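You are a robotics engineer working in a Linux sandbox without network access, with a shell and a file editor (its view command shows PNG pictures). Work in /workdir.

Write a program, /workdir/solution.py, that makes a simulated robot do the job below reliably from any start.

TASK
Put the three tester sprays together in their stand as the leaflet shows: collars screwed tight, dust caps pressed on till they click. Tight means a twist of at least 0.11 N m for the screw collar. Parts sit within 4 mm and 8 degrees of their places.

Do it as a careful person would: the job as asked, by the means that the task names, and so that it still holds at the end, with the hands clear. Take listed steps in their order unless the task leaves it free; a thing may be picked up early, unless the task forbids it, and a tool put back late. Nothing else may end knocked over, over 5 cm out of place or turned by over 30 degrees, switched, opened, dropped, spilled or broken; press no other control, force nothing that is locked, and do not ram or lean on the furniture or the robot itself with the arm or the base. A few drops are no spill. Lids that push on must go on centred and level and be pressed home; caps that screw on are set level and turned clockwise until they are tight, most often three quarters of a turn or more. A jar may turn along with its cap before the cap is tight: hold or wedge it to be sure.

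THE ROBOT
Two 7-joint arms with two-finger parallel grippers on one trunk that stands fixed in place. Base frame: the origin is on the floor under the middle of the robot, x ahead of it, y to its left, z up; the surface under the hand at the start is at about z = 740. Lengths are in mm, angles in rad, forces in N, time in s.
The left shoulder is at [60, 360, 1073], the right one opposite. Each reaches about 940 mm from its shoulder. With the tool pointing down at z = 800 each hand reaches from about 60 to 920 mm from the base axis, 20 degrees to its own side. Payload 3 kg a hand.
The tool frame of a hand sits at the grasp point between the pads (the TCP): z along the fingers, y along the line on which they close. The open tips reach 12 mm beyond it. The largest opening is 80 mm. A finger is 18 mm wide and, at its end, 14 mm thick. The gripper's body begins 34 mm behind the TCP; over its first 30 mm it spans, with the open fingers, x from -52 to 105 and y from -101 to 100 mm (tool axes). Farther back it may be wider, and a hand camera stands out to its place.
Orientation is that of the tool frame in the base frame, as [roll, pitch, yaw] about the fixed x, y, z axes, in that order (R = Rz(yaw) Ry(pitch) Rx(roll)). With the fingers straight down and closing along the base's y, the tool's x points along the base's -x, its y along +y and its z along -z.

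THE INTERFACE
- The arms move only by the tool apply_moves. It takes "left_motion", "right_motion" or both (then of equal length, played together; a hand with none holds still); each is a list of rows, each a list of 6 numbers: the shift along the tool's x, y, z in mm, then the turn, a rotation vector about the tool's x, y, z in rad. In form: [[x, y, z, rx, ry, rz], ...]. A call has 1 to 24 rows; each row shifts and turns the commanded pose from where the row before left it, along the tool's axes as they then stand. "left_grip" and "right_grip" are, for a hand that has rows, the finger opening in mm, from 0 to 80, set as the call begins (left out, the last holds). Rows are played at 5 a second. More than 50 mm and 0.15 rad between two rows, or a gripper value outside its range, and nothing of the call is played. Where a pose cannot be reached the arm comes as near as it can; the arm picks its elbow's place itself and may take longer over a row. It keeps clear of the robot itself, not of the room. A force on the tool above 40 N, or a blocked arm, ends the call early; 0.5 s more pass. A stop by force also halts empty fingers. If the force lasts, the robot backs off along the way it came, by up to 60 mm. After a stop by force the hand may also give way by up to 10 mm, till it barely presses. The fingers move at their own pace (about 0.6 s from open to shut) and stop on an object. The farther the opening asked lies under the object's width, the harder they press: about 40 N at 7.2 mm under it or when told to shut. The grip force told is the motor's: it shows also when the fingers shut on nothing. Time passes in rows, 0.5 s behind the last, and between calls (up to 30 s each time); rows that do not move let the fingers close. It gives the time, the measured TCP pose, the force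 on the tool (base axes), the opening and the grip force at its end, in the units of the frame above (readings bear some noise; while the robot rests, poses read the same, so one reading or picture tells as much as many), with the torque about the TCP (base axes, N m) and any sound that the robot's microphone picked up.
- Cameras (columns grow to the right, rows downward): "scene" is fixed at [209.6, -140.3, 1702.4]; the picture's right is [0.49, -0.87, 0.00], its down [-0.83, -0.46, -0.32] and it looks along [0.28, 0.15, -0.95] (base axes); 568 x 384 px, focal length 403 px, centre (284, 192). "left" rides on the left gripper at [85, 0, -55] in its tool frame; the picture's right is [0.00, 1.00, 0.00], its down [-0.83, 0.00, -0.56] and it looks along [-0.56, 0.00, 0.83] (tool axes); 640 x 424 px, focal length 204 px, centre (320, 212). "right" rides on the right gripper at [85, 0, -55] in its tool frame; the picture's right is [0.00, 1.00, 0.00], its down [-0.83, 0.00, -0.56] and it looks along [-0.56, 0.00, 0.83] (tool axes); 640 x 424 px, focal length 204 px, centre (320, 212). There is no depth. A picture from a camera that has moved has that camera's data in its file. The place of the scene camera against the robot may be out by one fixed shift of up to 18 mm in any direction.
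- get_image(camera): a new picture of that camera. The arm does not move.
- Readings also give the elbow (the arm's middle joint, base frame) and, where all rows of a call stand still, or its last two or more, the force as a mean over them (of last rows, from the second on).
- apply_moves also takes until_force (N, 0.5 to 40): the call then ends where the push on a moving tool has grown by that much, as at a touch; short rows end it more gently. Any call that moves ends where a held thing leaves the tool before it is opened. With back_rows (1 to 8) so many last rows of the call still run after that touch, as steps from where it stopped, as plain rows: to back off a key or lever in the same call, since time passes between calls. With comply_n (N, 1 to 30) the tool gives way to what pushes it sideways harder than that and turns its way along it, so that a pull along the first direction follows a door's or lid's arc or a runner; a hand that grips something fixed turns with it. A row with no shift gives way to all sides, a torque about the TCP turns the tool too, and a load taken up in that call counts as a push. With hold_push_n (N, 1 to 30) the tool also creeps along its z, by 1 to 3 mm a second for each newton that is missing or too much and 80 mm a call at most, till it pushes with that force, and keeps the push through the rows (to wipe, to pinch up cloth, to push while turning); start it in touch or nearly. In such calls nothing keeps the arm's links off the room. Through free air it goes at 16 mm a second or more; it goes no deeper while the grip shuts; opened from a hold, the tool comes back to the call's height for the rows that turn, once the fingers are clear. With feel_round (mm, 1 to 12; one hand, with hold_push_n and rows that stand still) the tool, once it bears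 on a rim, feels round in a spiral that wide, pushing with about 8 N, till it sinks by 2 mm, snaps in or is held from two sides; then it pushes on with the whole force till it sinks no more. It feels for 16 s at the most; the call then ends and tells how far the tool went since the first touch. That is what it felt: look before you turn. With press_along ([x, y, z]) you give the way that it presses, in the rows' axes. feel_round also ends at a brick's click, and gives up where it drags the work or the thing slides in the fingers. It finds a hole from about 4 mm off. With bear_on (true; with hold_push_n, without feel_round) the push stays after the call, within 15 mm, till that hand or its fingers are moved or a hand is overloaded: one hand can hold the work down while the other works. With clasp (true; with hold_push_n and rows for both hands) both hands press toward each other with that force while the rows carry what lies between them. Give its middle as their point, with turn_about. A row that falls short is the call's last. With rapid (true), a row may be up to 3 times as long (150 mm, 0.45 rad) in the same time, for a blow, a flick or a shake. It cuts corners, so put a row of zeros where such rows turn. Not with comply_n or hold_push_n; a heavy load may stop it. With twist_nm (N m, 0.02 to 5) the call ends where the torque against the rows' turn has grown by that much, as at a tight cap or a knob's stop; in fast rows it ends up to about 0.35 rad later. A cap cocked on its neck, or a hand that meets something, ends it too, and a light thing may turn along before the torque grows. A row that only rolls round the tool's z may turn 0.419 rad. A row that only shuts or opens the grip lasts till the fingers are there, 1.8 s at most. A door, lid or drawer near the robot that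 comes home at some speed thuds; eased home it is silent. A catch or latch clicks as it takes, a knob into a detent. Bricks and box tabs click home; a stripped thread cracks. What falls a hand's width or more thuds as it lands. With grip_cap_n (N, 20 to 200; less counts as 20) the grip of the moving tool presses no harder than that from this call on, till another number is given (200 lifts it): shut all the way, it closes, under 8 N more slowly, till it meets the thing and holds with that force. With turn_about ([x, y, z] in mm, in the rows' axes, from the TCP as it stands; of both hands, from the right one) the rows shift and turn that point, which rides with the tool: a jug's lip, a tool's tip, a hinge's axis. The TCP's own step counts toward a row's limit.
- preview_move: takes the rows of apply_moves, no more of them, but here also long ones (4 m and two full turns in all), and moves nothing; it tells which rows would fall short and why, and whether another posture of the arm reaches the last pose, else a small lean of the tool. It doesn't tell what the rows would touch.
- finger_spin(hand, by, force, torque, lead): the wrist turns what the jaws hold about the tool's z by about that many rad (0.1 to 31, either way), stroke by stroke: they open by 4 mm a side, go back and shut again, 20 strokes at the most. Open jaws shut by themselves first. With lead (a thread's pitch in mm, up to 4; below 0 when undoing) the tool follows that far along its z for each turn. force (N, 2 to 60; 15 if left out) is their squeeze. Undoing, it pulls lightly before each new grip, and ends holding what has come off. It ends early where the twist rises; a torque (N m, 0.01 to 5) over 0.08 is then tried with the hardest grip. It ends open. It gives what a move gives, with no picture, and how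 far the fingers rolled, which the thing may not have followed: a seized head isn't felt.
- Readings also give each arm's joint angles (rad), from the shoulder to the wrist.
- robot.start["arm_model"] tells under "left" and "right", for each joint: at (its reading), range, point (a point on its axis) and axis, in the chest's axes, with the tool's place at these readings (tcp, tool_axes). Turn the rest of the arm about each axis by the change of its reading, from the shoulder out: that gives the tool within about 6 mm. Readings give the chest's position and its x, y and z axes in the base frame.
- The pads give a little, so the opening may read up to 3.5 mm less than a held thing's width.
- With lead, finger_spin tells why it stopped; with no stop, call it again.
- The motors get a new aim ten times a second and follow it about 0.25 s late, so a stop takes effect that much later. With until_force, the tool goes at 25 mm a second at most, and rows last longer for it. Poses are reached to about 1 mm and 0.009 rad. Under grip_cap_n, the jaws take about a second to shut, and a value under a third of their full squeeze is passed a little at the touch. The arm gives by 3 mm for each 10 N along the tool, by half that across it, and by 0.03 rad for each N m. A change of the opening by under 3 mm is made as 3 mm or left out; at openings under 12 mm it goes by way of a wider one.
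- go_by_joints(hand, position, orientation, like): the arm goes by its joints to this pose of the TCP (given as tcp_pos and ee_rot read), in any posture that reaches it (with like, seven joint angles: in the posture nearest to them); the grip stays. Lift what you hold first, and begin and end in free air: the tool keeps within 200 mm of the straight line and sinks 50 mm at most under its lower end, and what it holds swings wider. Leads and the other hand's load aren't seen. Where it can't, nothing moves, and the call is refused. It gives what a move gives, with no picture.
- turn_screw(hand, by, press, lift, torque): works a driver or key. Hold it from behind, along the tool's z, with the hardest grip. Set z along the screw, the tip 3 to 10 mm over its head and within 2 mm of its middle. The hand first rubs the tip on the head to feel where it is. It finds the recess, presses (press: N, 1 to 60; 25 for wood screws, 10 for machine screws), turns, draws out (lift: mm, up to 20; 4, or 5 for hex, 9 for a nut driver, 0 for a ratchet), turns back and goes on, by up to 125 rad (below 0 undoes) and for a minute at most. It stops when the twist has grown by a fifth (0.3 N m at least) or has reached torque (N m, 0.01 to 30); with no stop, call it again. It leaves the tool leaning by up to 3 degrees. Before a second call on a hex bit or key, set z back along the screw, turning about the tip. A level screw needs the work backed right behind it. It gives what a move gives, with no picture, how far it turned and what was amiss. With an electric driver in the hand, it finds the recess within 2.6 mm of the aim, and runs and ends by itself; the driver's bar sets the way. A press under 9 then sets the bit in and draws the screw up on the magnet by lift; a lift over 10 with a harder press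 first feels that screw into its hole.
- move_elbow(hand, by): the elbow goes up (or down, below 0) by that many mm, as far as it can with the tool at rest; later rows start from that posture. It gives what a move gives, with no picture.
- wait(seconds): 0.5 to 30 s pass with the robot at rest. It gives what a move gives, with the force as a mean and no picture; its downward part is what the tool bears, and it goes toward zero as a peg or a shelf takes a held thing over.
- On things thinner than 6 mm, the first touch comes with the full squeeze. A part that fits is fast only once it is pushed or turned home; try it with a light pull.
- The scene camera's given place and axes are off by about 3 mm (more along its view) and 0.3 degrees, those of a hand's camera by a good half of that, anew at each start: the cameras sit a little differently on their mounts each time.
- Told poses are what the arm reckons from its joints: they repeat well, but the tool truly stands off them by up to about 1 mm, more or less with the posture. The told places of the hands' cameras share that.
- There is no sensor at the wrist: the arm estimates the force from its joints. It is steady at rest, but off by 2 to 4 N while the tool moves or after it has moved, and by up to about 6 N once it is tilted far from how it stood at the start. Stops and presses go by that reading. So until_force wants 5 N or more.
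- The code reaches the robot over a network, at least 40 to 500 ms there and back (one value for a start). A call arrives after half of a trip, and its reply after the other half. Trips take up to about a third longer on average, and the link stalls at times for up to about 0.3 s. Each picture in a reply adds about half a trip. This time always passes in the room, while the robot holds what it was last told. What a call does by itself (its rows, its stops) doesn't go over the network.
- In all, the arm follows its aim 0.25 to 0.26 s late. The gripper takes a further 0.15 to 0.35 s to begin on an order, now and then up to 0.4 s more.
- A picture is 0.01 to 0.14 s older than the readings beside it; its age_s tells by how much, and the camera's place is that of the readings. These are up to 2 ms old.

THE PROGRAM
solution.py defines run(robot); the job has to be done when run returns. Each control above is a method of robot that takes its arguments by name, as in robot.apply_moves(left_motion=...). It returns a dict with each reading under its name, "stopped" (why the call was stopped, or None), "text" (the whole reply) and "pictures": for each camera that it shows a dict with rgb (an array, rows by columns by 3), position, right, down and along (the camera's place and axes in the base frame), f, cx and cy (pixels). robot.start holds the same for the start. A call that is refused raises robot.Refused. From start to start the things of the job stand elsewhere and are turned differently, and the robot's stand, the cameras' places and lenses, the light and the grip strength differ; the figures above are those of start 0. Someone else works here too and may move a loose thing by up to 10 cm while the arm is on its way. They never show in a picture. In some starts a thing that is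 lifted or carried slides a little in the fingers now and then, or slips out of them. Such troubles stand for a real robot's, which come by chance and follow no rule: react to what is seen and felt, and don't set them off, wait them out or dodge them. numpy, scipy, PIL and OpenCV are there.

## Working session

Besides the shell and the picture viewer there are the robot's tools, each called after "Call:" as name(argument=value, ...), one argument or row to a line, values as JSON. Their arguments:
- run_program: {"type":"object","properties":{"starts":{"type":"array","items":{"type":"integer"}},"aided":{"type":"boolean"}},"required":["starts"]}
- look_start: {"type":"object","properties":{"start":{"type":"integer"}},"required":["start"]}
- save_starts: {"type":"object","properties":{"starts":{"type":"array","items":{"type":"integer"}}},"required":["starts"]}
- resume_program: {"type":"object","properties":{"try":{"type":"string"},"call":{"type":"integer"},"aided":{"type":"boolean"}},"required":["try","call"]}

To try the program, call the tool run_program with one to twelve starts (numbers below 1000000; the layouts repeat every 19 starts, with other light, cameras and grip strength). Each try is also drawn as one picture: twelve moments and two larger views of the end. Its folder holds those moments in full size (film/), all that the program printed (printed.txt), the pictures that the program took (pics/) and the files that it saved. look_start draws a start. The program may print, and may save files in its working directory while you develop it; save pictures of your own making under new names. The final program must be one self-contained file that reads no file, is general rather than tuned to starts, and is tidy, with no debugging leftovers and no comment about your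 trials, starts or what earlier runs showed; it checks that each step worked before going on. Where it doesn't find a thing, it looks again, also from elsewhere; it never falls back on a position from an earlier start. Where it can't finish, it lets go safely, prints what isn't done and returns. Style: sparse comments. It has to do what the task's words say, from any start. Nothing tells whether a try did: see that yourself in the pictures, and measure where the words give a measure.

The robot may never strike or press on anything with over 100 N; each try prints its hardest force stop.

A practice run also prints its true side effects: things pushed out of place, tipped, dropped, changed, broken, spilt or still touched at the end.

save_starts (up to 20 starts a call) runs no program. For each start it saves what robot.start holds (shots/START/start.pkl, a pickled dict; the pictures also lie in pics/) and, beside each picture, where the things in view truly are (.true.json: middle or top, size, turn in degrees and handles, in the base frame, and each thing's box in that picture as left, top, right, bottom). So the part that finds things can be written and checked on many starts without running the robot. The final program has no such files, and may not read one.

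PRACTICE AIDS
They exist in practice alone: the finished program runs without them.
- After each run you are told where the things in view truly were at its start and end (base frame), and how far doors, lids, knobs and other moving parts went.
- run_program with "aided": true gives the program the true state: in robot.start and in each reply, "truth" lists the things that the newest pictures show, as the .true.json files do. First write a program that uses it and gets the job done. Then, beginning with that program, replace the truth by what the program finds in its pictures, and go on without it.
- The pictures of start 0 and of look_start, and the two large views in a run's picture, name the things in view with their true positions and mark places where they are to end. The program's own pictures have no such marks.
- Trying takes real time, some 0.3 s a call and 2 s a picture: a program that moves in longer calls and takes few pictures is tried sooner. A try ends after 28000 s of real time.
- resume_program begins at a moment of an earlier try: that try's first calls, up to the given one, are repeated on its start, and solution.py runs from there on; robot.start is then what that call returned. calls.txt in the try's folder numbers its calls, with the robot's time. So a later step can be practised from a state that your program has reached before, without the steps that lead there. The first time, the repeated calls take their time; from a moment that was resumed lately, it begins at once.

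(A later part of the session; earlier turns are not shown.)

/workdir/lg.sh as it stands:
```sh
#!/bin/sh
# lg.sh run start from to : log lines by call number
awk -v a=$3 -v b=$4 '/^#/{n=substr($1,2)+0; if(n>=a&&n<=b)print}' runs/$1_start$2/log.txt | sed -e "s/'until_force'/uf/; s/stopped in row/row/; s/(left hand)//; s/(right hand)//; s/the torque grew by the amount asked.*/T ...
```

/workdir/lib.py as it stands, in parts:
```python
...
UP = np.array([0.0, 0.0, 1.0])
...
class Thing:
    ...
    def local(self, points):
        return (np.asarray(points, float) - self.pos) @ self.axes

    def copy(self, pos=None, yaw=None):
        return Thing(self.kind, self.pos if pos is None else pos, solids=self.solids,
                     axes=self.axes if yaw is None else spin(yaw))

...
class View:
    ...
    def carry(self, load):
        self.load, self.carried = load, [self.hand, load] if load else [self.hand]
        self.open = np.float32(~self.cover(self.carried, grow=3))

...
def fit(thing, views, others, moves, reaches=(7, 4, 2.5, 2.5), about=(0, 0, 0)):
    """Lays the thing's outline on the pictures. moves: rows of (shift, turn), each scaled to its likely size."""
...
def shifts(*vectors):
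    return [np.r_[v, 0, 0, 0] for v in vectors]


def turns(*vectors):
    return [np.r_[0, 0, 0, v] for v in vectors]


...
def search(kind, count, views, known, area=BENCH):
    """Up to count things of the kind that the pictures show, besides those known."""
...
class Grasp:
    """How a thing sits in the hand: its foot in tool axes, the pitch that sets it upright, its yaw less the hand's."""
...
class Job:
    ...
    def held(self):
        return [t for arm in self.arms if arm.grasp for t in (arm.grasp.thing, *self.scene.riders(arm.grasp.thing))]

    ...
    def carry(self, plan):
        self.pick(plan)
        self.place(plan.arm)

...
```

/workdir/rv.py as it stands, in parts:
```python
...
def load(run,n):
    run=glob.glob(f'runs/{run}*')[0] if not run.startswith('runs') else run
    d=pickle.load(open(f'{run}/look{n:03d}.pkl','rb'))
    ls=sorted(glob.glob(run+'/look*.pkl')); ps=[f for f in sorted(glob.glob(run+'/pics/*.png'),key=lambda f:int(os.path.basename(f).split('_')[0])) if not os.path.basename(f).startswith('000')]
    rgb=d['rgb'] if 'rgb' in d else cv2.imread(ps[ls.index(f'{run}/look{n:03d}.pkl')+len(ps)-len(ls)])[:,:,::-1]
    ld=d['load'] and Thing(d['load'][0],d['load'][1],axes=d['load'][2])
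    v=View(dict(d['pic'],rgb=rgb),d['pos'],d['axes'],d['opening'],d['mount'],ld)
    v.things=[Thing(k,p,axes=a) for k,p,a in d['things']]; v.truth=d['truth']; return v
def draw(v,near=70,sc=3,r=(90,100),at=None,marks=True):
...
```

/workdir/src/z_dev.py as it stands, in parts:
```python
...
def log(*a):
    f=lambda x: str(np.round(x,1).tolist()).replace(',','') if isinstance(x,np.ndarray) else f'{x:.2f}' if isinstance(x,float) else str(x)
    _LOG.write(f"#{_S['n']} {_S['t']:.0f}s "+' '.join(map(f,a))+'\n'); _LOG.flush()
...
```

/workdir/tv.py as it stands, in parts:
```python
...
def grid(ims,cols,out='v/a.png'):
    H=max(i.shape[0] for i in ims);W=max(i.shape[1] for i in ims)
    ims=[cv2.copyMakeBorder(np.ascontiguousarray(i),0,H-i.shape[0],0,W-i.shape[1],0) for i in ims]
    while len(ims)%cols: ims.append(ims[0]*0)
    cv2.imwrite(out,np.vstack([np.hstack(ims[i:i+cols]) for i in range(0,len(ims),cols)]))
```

View /workdir/v/a.png

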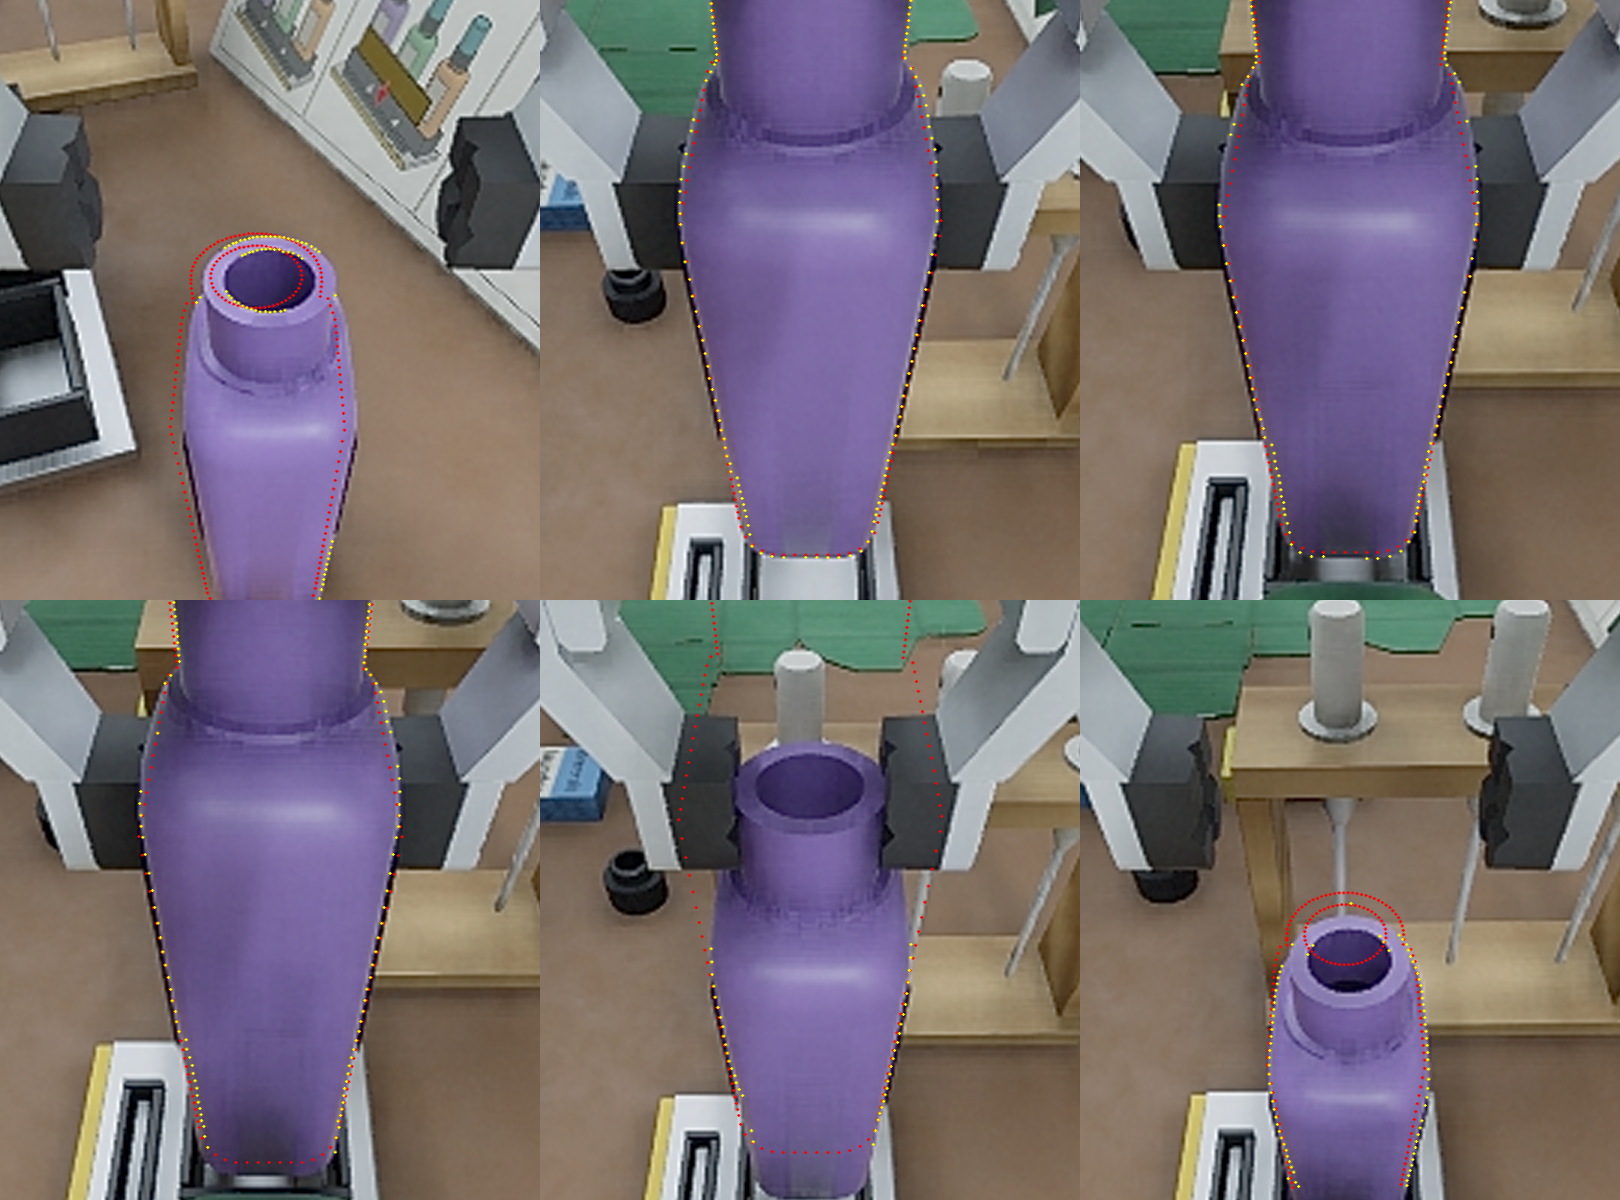

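```bash
cd /workdir && export OMP_NUM_THREADS=1 && cat > t9.py <<'E'
from rv import *
from lib import *
run=sys.argv[1]
for n in map(int,sys.argv[2:]):
    view=load(run,n); held,(x,y,z)=view.load,view.hand.axes.T
    print(n,'prior foot',view.hand.local(held.pos).round(1),'pitch %.1f'%math.degrees(Grasp(held,view.hand.pos,view.hand.axes).pitch))
    moves = shifts(1.5*z,0.5*x)+turns(0.015*y)
    for slide in range(0,21,5):
        view.carry(held.copy(held.pos-slide*UP)); m=fit(view.load,[view],[],moves,about=view.load.local(view.hand.pos))
        print('  ',slide,np.round(m,2),view.hand.local(view.load.pos).round(1),'pitch %.1f'%math.degrees(Grasp(view.load,view.hand.pos,view.hand.axes).pitch))
E
python3 t9.py 023_start40 74 76 172 174;  ./lg.sh 023 40 190 218 130
```

```text
74 prior foot [-0.6  0.  89. ] pitch -0.1
   0 [107.     0.61   0.62  31.47] [-1.9  0.  90.5] pitch -1.1
   5 [115.     0.66   0.67  30.52] [-1.1  0.  90.7] pitch -0.6
   10 [86.    0.36  0.37 12.87] [-3.3 -0.  96.2] pitch -1.9
   15 [69.    0.29  0.3  10.99] [-3.8 -0.  97.4] pitch -2.2
   20 [81.    0.35  0.36  7.94] [ -7.6  -0.  105.2] pitch -5.3
76 prior foot [-1.9  0.  90.5] pitch -0.1
   0 [103.     0.6    0.61  26.88] [-4.3  0.  90.1] pitch -2.5
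   5 [82.    0.34  0.35 10.04] [-3.3  0.  96.1] pitch -1.8
   10 [83.    0.35  0.36 10.81] [-3.3 -0.  96.2] pitch -1.8
   15 [64.    0.27  0.28  7.55] [-3.8 -0.  97.7] pitch -1.9
   20 [69.    0.3   0.31  5.01] [ -7.6  -0.  106.5] pitch -4.5
172 prior foot [-4.3  0.  90. ] pitch -0.1
   0 [124.     0.76   0.77  37.08] [ 1.1  0.  89.7] pitch 0.9
   5 [91.    0.51  0.52 20.02] [ 2.6  0.  90.5] pitch 1.9
   10 [92.    0.38  0.39 14.49] [ 2.3  0.  95.8] pitch 1.5
   15 [77.    0.32  0.34  9.59] [ 1.1  0.  98.6] pitch 0.5
   20 [69.    0.3   0.31  7.81] [ -1.6  -0.  105.2] pitch -1.9
174 prior foot [ 1.1  0.  89.7] pitch -0.1
   0 [120.     0.74   0.75  32.87] [ 0.1  0.  89.5] pitch 0.3
   5 [89.    0.37  0.38 12.84] [ 2.5  0.  95.7] pitch 1.6
   10 [71.    0.3   0.31  8.35] [ 1.9  0.  97.2] pitch 1.3
   15 [67.    0.28  0.29  7.96] [ 0.9  0.  99.2] pitch 0.2
   20 [66.    0.28  0.29  6.61] [  0.4   0.  100.5] pitch -0.1
#191 322s     r 12 {uf: 6} [669.9 5.7 862.9] yaw -1.601 F [1.9 1.1 0.5] Mz 0.11 op 35.70 row 3 : TOUCH
#194 325s     r 12 {uf: 6} [673.2 7.5 862.9] yaw -1.609 F [0.5 1.2 -0.3] Mz -0.05 op 35.70 row 3 : TOUCH
#197 329s     r 12 {uf: 6} [672.7 2.5 863.4] yaw -1.599 F [0.7 -0.1 -0.3] Mz 0.05 op 35.70 row 3 : TOUCH
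#200 332s     r 12 {uf: 6} [675.3 5.2 865.7] yaw -1.600 F [0.7 0.9 0.3] Mz 0.14 op 35.70 row 2 : TOUCH
#204 337s     r 13 {uf: 6} [668.5 5.1 863.1] yaw -1.609 F [0.9 0.3 0.8] Mz 0.08 op 35.70 row 3 : TOUCH
#207 340s     r 12 {uf: 6} [669.3 7.6 862.8] yaw -1.601 F [0.9 0.9 0.1] Mz 0.03 op 35.70 row 3 : TOUCH
#211 345s     r 12 {uf: 6} [672.7 1.5 863.3] yaw -1.601 F [1.6 1.0 0.9] Mz 0.06 op 35.70 row 3 : TOUCH
#214 348s     r 12 {uf: 6} [675.4 7.9 865.8] yaw -1.601 F [0.6 0.1 1.8] Mz -0.07 op 35.70 row 3 : TOUCH
#217 353s     r 13 {uf: 6} [671.8 11.4 840.2] yaw -1.599 F [1.3 4.4 2.4] Mz 0.08 op 35.70 row 11 : TOUCH
#218 355s     r 1 {'grip': 45.0} [671.9 10.5 840.4] yaw -1.607 F [2.0 2.0 1.8] Mz 0.05 op 44.60 
```

```bash
cd /workdir && cat > pk.py <<'E'
import re,sys,glob,collections
R=collections.defaultdict(list)
for run in sys.argv[1:]:
  for f in sorted(glob.glob(f'runs/{run}_start*/log.txt')):
    kind=None;n=None
    for l in open(f):
        m=re.search(r's PLACE (.*?) real',l)
        if m: kind=m[1]; kind='bottle' if kind in('green','purple','orange') else kind
        if ' SINK ' in l:
            if n is not None: R[k0].append((n,f[5:-8],n0))
            n=0; k0=kind; n0=l.split()[0]
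        elif n is not None and 'until_force' in l: n+=1
        elif n is not None and ("'grip'" in l or 'SCREW' in l or 'TROUBLE' in l): R[k0].append((n,f[5:-8],n0)); n=None
for k,v in R.items():
    print(k,sorted(collections.Counter(x[0] for x in v).items()),[f'{x[1]}{x[2]}:{x[0]}' for x in v if x[0]>(1 if k in('bottle','pump') else 5)][:16])
E
python3 pk.py 020 022 023
```

```text
bottle [(1, 90), (2, 1), (13, 1), (24, 1)] ['020_start12#27:2', '023_start40#76:24', '023_start40#174:13']
pump [(1, 86), (24, 2)] ['022_start19#74:24', '022_start19#172:24']
collar [(1, 119), (2, 7), (3, 4), (4, 6), (5, 3), (6, 3), (7, 1), (8, 1), (10, 2), (11, 1), (12, 2), (14, 4)] ['020_start0#227:14', '020_start0#294:6', '020_start12#144:12', '020_start12#226:8', '020_start12#298:14', '020_start12#367:14', '020_start12#439:11', '020_start4#222:14', '020_start4#290:7', '020_start6#224:6', '022_start24#195:10', '022_start8#254:6', '023_start31#145:12', '023_start34#237:10']
cap [(1, 63), (2, 11), (3, 5), (5, 1), (6, 1), (8, 4), (9, 1), (11, 1), (14, 3), (24, 1)] ['020_start15#300:14', '020_start16#314:14', '022_start10#339:8', '022_start26#315:9', '022_start9#418:14', '023_start34#315:6', '023_start34#355:8', '023_start34#394:24', '023_start34#502:11', '023_start40#487:8', '023_start40#537:8']
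sign [(0, 2), (1, 19), (2, 2), (3, 1), (5, 1), (14, 4)] ['020_start16#436:14', '020_start16#508:14', '020_start16#583:14', '020_start6#348:14']
pump holder [(1, 2)] []
```

```bash
cd /workdir && ./lg.sh 023 34 295 395 150 | cut -d' ' -f1,3- | sed 's/before.*//; s/ Mz.*op/ op/'; echo; ./lg.sh 023 34 470 545 150 | cut -d' ' -f1,3- | sed 's/before.*//; s/ Mz.*op/ op/' | grep -v "6 True\|80.0"; python3 -c "
import pickle,glob,numpy as np
for s in range(31,41):
    o={}
    for f in sorted(glob.glob(f'runs/023_start{s}/look*.pkl'))[6:40:2]:
        d=pickle.load(open(f,'rb')); o[d['side']]=d['mount']
    print(s,{k:(v[:3].round(1).tolist(),np.degrees(v[3:]).round(2).tolist()) for k,v in o.items()})
"
```

```text
#295     r 1 {'grip': 0.0} [572.5 -121.6 872.4] yaw 0.609 F [0.3 -1.1 -1.9] op 30.80 
#296     r 24 {'twist_nm': 0.3} [572.6 -124.6 871.9] yaw -0.857 F [0.2 -1.2 -0.2] op 30.80 row 23 : TWIST
#298     r 1 {'grip': 44.0} [572.2 -124.7 872.1] yaw -1.105 F [0.7 -1.5 -1.5] op 44.00 
#299     r 1 {'grip': 0.0} [572.1 -124.8 872.1] yaw -1.105 F [0.2 -1.5 -1.6] op 31.00 
#301     r 1 {'grip': 40.0} [572.1 -124.7 872.1] yaw -0.993 F [0.4 -2.0 -1.1] op 40.00 
#302 PICK cap right cost 0 at [375. -13. 740.] yaw 50 pitch 0 to [566.  32. 874.] seat real 1046
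#303     r 14 {'grip': 49.0} [374.9 -12.5 807.6] yaw -0.869 F [0.1 -1.5 0.1] op 49.00 
#304   locate cap 1 True n 111 sh 0.98 0.98 d [-1.7 -1.0] 0.0 at [373.1 -13.8 740.0] 
#306   locate cap 2 True n 227 sh 0.97 0.97 d [0.1 0.0] 0.0 at [373.2 -13.8 740.0] 
#309     r 7 {uf: 8} [374.1 -13.5 762.1] yaw -2.267 F [0.8 -2.1 -1.9] op 49.00 
#310     r 1 {'grip': 0.0} [374.0 -13.6 762.1] yaw -2.274 F [1.3 -1.7 -1.8] op 26.90 
#311 PLACE cap real 1063
#313   inhand cap n 24 sh 0.20 dfoot [0.0 0.0 -0.0] dpitch 0.0 
#313   locate stand 1 True n 520 sh 0.69 0.69 d [0.1 -0.3] -0.2 at [555.5 -46.9 740.0] 
#315   inhand cap n 25 sh 0.21 dfoot [0.0 0.0 0.0] dpitch 0.0 
#315   locate stand 2 True n 1390 sh 0.76 0.76 d [-0.3 -0.1] 0.1 at [555.2 -46.9 740.0] 
#315   locate collar 2 True n 84 sh 0.63 0.83 d [-0.2 0.3] 0.0 at [565.9 31.0 857.0] 
#315 SINK  real 1083
#318     r 13 {uf: 6} [565.7 30.1 902.4] yaw -2.416 F [-0.7 -1.0 -1.2] op 26.90 row 10 : TOUCH
#322     r 8 {uf: 6} [565.5 30.6 903.0] yaw -2.424 F [0.7 -1.6 -0.9] op 26.90 row 4 : TOUCH
#326     r 8 {uf: 6} [565.0 29.7 903.0] yaw -2.416 F [1.5 -2.2 0.5] op 26.90 row 5 : TOUCH
#330     r 8 {uf: 6} [564.7 31.2 902.9] yaw -2.424 F [0.9 -0.5 1.6] op 26.90 row 4 : TOUCH
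#333     r 8 {uf: 6} [564.1 30.1 902.9] yaw -2.424 F [-0.7 0.7 -0.4] op 26.90 row 5 : TOUCH
#337     r 8 {uf: 6} [566.5 31.9 896.5] yaw -2.424 F [-1.5 -0.3 -0.1] op 26.90 row 7 : TOUCH
#338     r 1 {'grip': 36.0} [565.6 31.9 896.4] yaw -2.424 F [-1.1 -0.8 -0.5] op 35.90 
#340   locate cap 1 True n 77 sh 0.71 0.72 d [-0.4 0.5] 2.3 at [566.7 32.9 874.0] 
#340 PRESS  real 1141
#341     r 1 {'grip': 0.0} [566.4 31.6 940.4] yaw -2.424 F [0.6 -0.2 -0.4] op 0.00 
#343     r 9 {uf: 18} [567.9 33.6 917.5] yaw -2.424 F [0.3 -1.5 1.0] op 0.00 heard: snap | row 9 : TOUCH
#344 PICK cap right cost 0 at [ 511. -276.  740.] yaw 10 pitch 0 to [568. -47. 874.] seat real 1149
#345     r 15 {'grip': 49.0} [511.4 -275.7 807.6] yaw -1.564 F [2.2 -1.1 0.0] op 49.40 
#346   locate cap 1 True n 111 sh 0.98 0.98 d [-3.5 1.5] 0.0 at [507.1 -274.5 740.0] 
#348   locate cap 2 True n 230 sh 0.99 1.00 d [0.0 0.3] 0.0 at [507.1 -274.2 740.0] 
#349     r 7 {uf: 8} [507.1 -274.1 762.1] yaw -2.967 F [1.9 -0.6 -1.0] op 49.40 
#350     r 1 {'grip': 0.0} [507.1 -274.1 762.1] yaw -2.967 F [1.8 -0.8 -1.0] op 27.00 
#351 PLACE cap real 1164
#353   inhand cap n 21 sh 0.17 dfoot [0.0 0.0 0.0] dpitch 0.0 
#353   locate stand 1 True n 452 sh 0.78 0.78 d [-0.3 0.1] 0.2 at [554.9 -46.8 740.0] 
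#355   inhand cap n 24 sh 0.20 dfoot [-0.0 0.0 0.0] dpitch -0.0 
#355   locate stand 2 True n 1258 sh 0.76 0.76 d [0.4 0.0] -0.1 at [555.3 -46.8 740.0] 
#355   locate collar 2 True n 91 sh 0.83 0.92 d [-0.1 0.4] 0.0 at [568.0 -46.7 857.0] 
#355 SINK  real 1181
#358     r 13 {uf: 6} [567.5 -46.7 902.5] yaw -2.595 F [1.8 -0.5 -1.3] op 27.00 row 10 : TOUCH
#362     r 8 {uf: 6} [567.1 -47.4 903.0] yaw -2.595 F [2.9 0.2 -0.6] op 27.00 row 4 : TOUCH
#364     r 8 {uf: 6} [566.7 -47.3 902.9] yaw -2.595 F [1.5 0.1 0.3] op 27.00 row 4 : TOUCH
#368     r 8 {uf: 6} [567.3 -48.1 903.0] yaw -2.595 F [0.1 0.1 -1.9] op 27.00 row 4 : TOUCH
#371     r 8 {uf: 6} [566.4 -46.8 902.7] yaw -2.595 F [0.2 0.5 -1.7] op 27.00 row 4 : TOUCH
#375     r 8 {uf: 6} [566.7 -47.5 903.0] yaw -2.595 F [0.2 0.5 -1.9] op 27.00 row 4 : TOUCH
#378     r 8 {uf: 6} [566.4 -47.6 902.8] yaw -2.595 F [0.0 -1.1 -0.3] op 27.00 row 4 : TOUCH
#381     r 8 {uf: 6} [568.8 -47.0 896.1] yaw -2.595 F [-1.0 -1.3 -1.5] op 27.00 heard: snap | row 7 : TOUCH
#382     r 1 {'grip': 36.0} [569.0 -47.2 896.3] yaw -2.595 F [-0.5 -1.7 -1.0] op 36.00 
#383 PICK cap right cost 1 at [ 453. -295.  740.] yaw 10 pitch 0 to [ 570. -125.  874.] seat real 1243
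#384     r 13 {'grip': 49.0} [452.8 -295.4 807.7] yaw -1.567 F [0.4 -1.2 -0.9] op 49.00 
#385   locate cap 1 True n 111 sh 0.99 0.99 d [-3.8 3.5] 0.0 at [448.7 -291.8 740.0] 
#387   locate cap 2 True n 231 sh 1.00 1.00 d [0.0 0.1] 0.0 at [448.8 -291.7 740.0] 
#388     r 7 {uf: 8} [448.9 -291.9 761.9] yaw -2.965 F [0.8 -0.3 -0.9] op 49.00 
#389     r 1 {'grip': 0.0} [448.8 -291.8 761.9] yaw -2.965 F [0.7 -0.2 -0.8] op 26.20 
#390 PLACE cap real 1258
#392   inhand cap n 20 sh 0.18 dfoot [-0.0 0.0 0.0] dpitch -0.0 
#392   locate stand 1 True n 398 sh 0.78 0.78 d [-0.6 1.5] 0.0 at [554.7 -45.3 740.0] 
#392   presence stand [554.7 -45.3 740.0] 542 0.55
#394   inhand cap n 21 sh 0.19 dfoot [0.0 0.0 0.0] dpitch 0.0 
#394   locate stand 2 True n 1178 sh 0.74 0.78 d [0.9 -0.6] -0.1 at [555.6 -45.9 740.0] 
#394   locate collar 2 True n 66 sh 0.63 0.71 d [-1.6 -1.3] 0.0 at [569.3 -123.5 857.0] 
#394 SINK  real 1278

#470     r 8 {uf: 6} [568.6 -121.4 902.8] yaw -2.772 F [1.2 -0.7 -0.5] op 26.00 row 4 : TOUCH
#474     r 8 {uf: 6} [565.5 -125.5 902.6] yaw -2.772 F [2.0 -0.1 -1.1] op 26.00 row 4 : TOUCH
#477     r 8 {uf: 6} [567.3 -121.6 902.7] yaw -2.772 F [0.4 -1.2 -0.1] op 26.00 row 4 : TOUCH
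#481     r 8 {uf: 6} [565.3 -122.9 902.8] yaw -2.772 F [0.9 -1.8 -0.2] op 26.00 row 5 : TOUCH
#482 TROUBLE in sink the cap did not reach its place
#482 TROUBLE in place the cap did not reach its place
#482 WITHDRAW  real 1516
#484 SURVEY  real 1523
#497 PLACE cap real 1564
#500   inhand cap n 18 sh 0.17 dfoot [0.0 0.0 -0.0] dpitch 0.0 
#500   locate stand 1 True n 392 sh 0.84 0.84 d [-1.2 0.8] 0.3 at [554.8 -45.4 740.0] 
#500   presence stand [554.8 -45.4 740.0] 534 0.55
#502   inhand cap n 22 sh 0.20 dfoot [0.0 0.0 -0.0] dpitch 0.0 
#502   locate stand 2 True n 1179 sh 0.75 0.78 d [0.9 -0.5] -0.1 at [555.7 -46.0 740.0] 
#502   locate collar 2 True n 61 sh 0.64 0.70 d [0.8 0.4] 0.0 at [570.2 -123.2 857.0] 
#502 SINK  real 1585
#505     r 13 {uf: 6} [568.9 -123.4 902.6] yaw -2.772 F [0.0 -1.5 -0.4] op 26.00 row 10 : TOUCH
#509     r 8 {uf: 6} [567.6 -124.1 902.8] yaw -2.772 F [-0.3 -2.1 -0.3] op 26.00 row 4 : TOUCH
#513     r 8 {uf: 6} [569.5 -124.7 902.9] yaw -2.771 F [0.9 -2.3 0.1] op 26.00 row 4 : TOUCH
#515     r 8 {uf: 6} [569.2 -124.3 902.7] yaw -2.771 F [2.1 -2.5 0.8] op 26.00 row 4 : TOUCH
#519     r 8 {uf: 6} [568.0 -123.2 902.7] yaw -2.771 F [1.1 -0.9 1.0] op 26.00 row 4 : TOUCH
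#523     r 8 {uf: 6} [568.9 -124.8 902.6] yaw -2.771 F [0.6 -0.7 0.8] op 26.00 row 4 : TOUCH
#525     r 8 {uf: 6} [568.6 -124.8 902.8] yaw -2.771 F [0.7 -1.0 0.7] op 26.00 row 4 : TOUCH
#529     r 8 {uf: 6} [569.1 -122.1 902.7] yaw -2.771 F [-0.6 -1.3 0.3] op 26.00 row 4 : TOUCH
#533     r 8 {uf: 6} [567.1 -123.0 902.6] yaw -2.771 F [0.6 -1.5 -1.5] op 26.00 row 4 : TOUCH
#537     r 8 {uf: 6} [567.6 -125.1 902.7] yaw -2.771 F [0.2 -1.2 -1.5] op 26.00 row 4 : TOUCH
#541     r 8 {uf: 6} [569.7 -123.9 896.2] yaw -2.771 F [1.8 -0.2 -0.4] op 26.00 row 6 : TOUCH
#542     r 1 {'grip': 36.0} [569.7 -123.8 896.1] yaw -2.771 F [1.9 -0.3 -0.7] op 36.00 
#544 PRESS  real 1679
#545     r 1 {'grip': 0.0} [569.5 -123.7 940.3] yaw -2.771 F [1.0 0.8 -1.6] op 0.00 
31 {'right': ([-1.3, -0.4, 2.8], [0.16, 0.04, -0.03])}
32 {'right': ([-0.9, -0.4, 3.2], [-0.2, 0.03, 0.08])}
33 {'left': ([1.9, 0.1, 1.1], [-0.08, 0.04, 0.01]), 'right': ([0.8, -0.6, 2.8], [-0.23, 0.04, 0.08])}
34 {'right': ([1.0, 0.5, 0.6], [-0.09, 0.04, 0.09]), 'left': ([-0.9, 0.8, 1.5], [0.01, 0.04, -0.41])}
35 {'left': ([-1.0, 0.0, 3.2], [0.03, 0.02, -0.05]), 'right': ([1.9, 0.7, 0.1], [-0.03, 0.01, 0.05])}
36 {'left': ([0.1, 0.4, 2.4], [0.01, 0.03, -0.01]), 'right': ([-0.2, 0.2, -0.3], [0.0, 0.01, 0.03])}
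37 {'right': ([1.3, -0.2, 0.6], [0.01, 0.04, -0.01]), 'left': ([-0.3, 0.3, 6.2], [0.41, 0.02, -0.06])}
38 {'left': ([-0.4, -0.8, -0.8], [-0.0, 0.01, -0.01])}
39 {'right': ([-1.1, -0.2, -0.2], [-0.13, 0.01, 0.12]), 'left': ([2.4, 0.5, 1.8], [-0.03, 0.02, -0.01])}
40 {'right': ([1.1, 0.1, 1.0], [0.01, 0.02, -0.02]), 'left': ([1.3, -0.3, -1.3], [-0.06, 0.01, 0.01])}
```

```bash
cd /workdir && export OMP_NUM_THREADS=1 && cat > t10.py <<'E'
from rv import *
run=sys.argv[1]; at=np.array([float(x) for x in sys.argv[2].split(',')]); ims=[]
for n in map(int,sys.argv[3:]):
    v=load(run,n); ims.append(draw(v,near=0,sc=3,r=(80,70),at=at,marks=False))
grid(ims,3)
E
ls runs/023_start36/look1[3-6]*.pkl runs/023_start36/look22*.pkl| sed 's/.*look//; s/.pkl//' | tr '\n' ' '; python3 t10.py 023_start36 640,-60,770 140 142 144 147 149 151; ./lg.sh 023 36 151 164 140 | grep -v "True\|80.0"; ./lg.sh 023 36 222 256 150 | grep -v "2 True"
```

```text
131 140 142 144 147 149 151 153 155 157 160 162 164 169 220 222 224 226 228 #151 298s   locate orange 6 False n 20 sh 0.04 0.10 d [0.0 0.0] 0.0 at [513.6 -49.4 740.0] 
#151 298s   FALLEN orange 6 NONE
#151 298s   locate sign 6 False n 254 sh 0.37 0.37 d [0.0 0.0] 0.0 at [611.5 -4.6 750.0] 
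#151 298s   locate sign 6 False n 251 sh 0.36 0.28 d [0.0 0.0] 0.0 at [611.5 -4.6 750.0] 
#164 340s   locate orange 12 False n 18 sh 0.02 0.09 d [0.0 0.0] 0.0 at [513.6 -49.4 740.0] 
#164 340s   FALLEN orange 12 NONE
#164 340s   locate sign 12 False n 300 sh 0.28 0.54 d [0.0 0.0] 0.0 at [611.5 -4.6 750.0] 
#164 340s   locate sign 12 False n 456 sh 0.35 0.44 d [0.0 0.0] 0.0 at [611.5 -4.6 750.0] 
#164 340s TROUBLE in survey not found: orange, sign
#164 340s WITHDRAW  real 548
#222 538s   locate orange 12 False n 20 sh 0.02 0.09 d [0.0 0.0] 0.0 at [513.6 -49.4 740.0] 
#222 538s   FALLEN orange 12 [681.2 -63.5 753.1] tilt 60 
#222 538s EXAMINE orange real 835
#223 573s     r 19 {'grip': 80.0} [633.1 -65.3 875.0] yaw -1.503 F [-1.3 0.8 0.6] Mz -0.02 op 80.00 
#225 577s     r 12 {'grip': 80.0} [633.3 -65.4 859.5] yaw -2.899 F [-2.3 0.7 1.1] Mz 0.07 op 80.00 
#226 577s   FALLEN orange 14 [681.1 -63.5 753.4] tilt 60 
#226 577s PICK orange right cost 6 at [681. -63. 753.] yaw -1 pitch 0 to [ 630. -150.  740.] spot real 900
#227 610s     r 11 {'grip': 72.0} [604.2 -65.8 863.4] yaw -1.759 F [-1.2 -0.2 -0.7] Mz 0.04 op 72.00 
#228 610s   locate orange 1 True n 131 sh 0.66 0.67 d [0.3 -0.1] 0.0 at [681.4 -63.6 753.6] 
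#231 617s     r 10 {uf: 8} [604.3 -66.2 798.2] yaw 3.120 F [-0.7 0.3 1.5] Mz -0.01 op 72.00 
#232 619s     r 1 {'grip': 0.0} [604.2 -66.1 798.2] yaw 3.120 F [-1.1 0.5 1.1] Mz -0.03 op 49.90 
#233 620s PLACE orange real 938
#235 625s   inhand orange n 0 sh 0.00 dfoot [-0.0 0.0 0.0] dpitch 0.0 before  after 
#237 627s   inhand orange n 0 sh 0.00 dfoot [0.0 0.0 0.0] dpitch 0.0 before  after 
#238 630s     r 12 {uf: 6} [629.5 -151.5 828.7] yaw -1.707 F [-1.9 -1.1 -0.7] Mz 0.30 op 49.90 row 9 : TOUCH
#239 632s     r 1 {'grip': 59.0} [629.5 -151.5 828.7] yaw -1.707 F [-2.0 -0.9 -0.8] Mz 0.30 op 58.90 
#240 634s EXAMINE orange real 961
#241 636s     r 10 {'grip': 80.0} [628.1 -152.1 890.3] yaw -1.565 F [-1.5 0.2 -0.6] Mz 0.16 op 80.00 
#243 640s     r 12 {'grip': 80.0} [628.7 -152.8 874.5] yaw -2.965 F [-1.4 0.4 2.1] Mz 0.11 op 80.00 
#244 640s   FALLEN orange 2 [626.8 -150.3 740.0] tilt 0 
#244 640s PICK orange right cost 2 at [ 627. -150.  740.] yaw -10 pitch 0 to [738. -54. 750.] seat real 975
#245 649s     r 10 {'grip': 58.0} [625.7 -151.0 894.3] yaw -1.920 F [-0.2 -2.1 -0.7] Mz 0.04 op 57.90 
#246 649s   locate orange 1 True n 130 sh 0.68 0.69 d [0.1 0.3] 0.2 at [626.9 -150.0 740.0] 
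#249 656s     r 10 {uf: 8} [626.0 -151.1 828.4] yaw 2.970 F [-1.8 0.2 0.9] Mz 0.20 op 57.90 
#250 658s     r 1 {'grip': 0.0} [626.0 -151.1 828.5] yaw 2.970 F [-1.7 0.3 0.9] Mz 0.20 op 35.80 
#251 659s PLACE orange real 997
#253 664s TROUBLE in place the orange has left the hand
#253 664s WITHDRAW  real 1004
#255 668s SET_DOWN  real 1010
```

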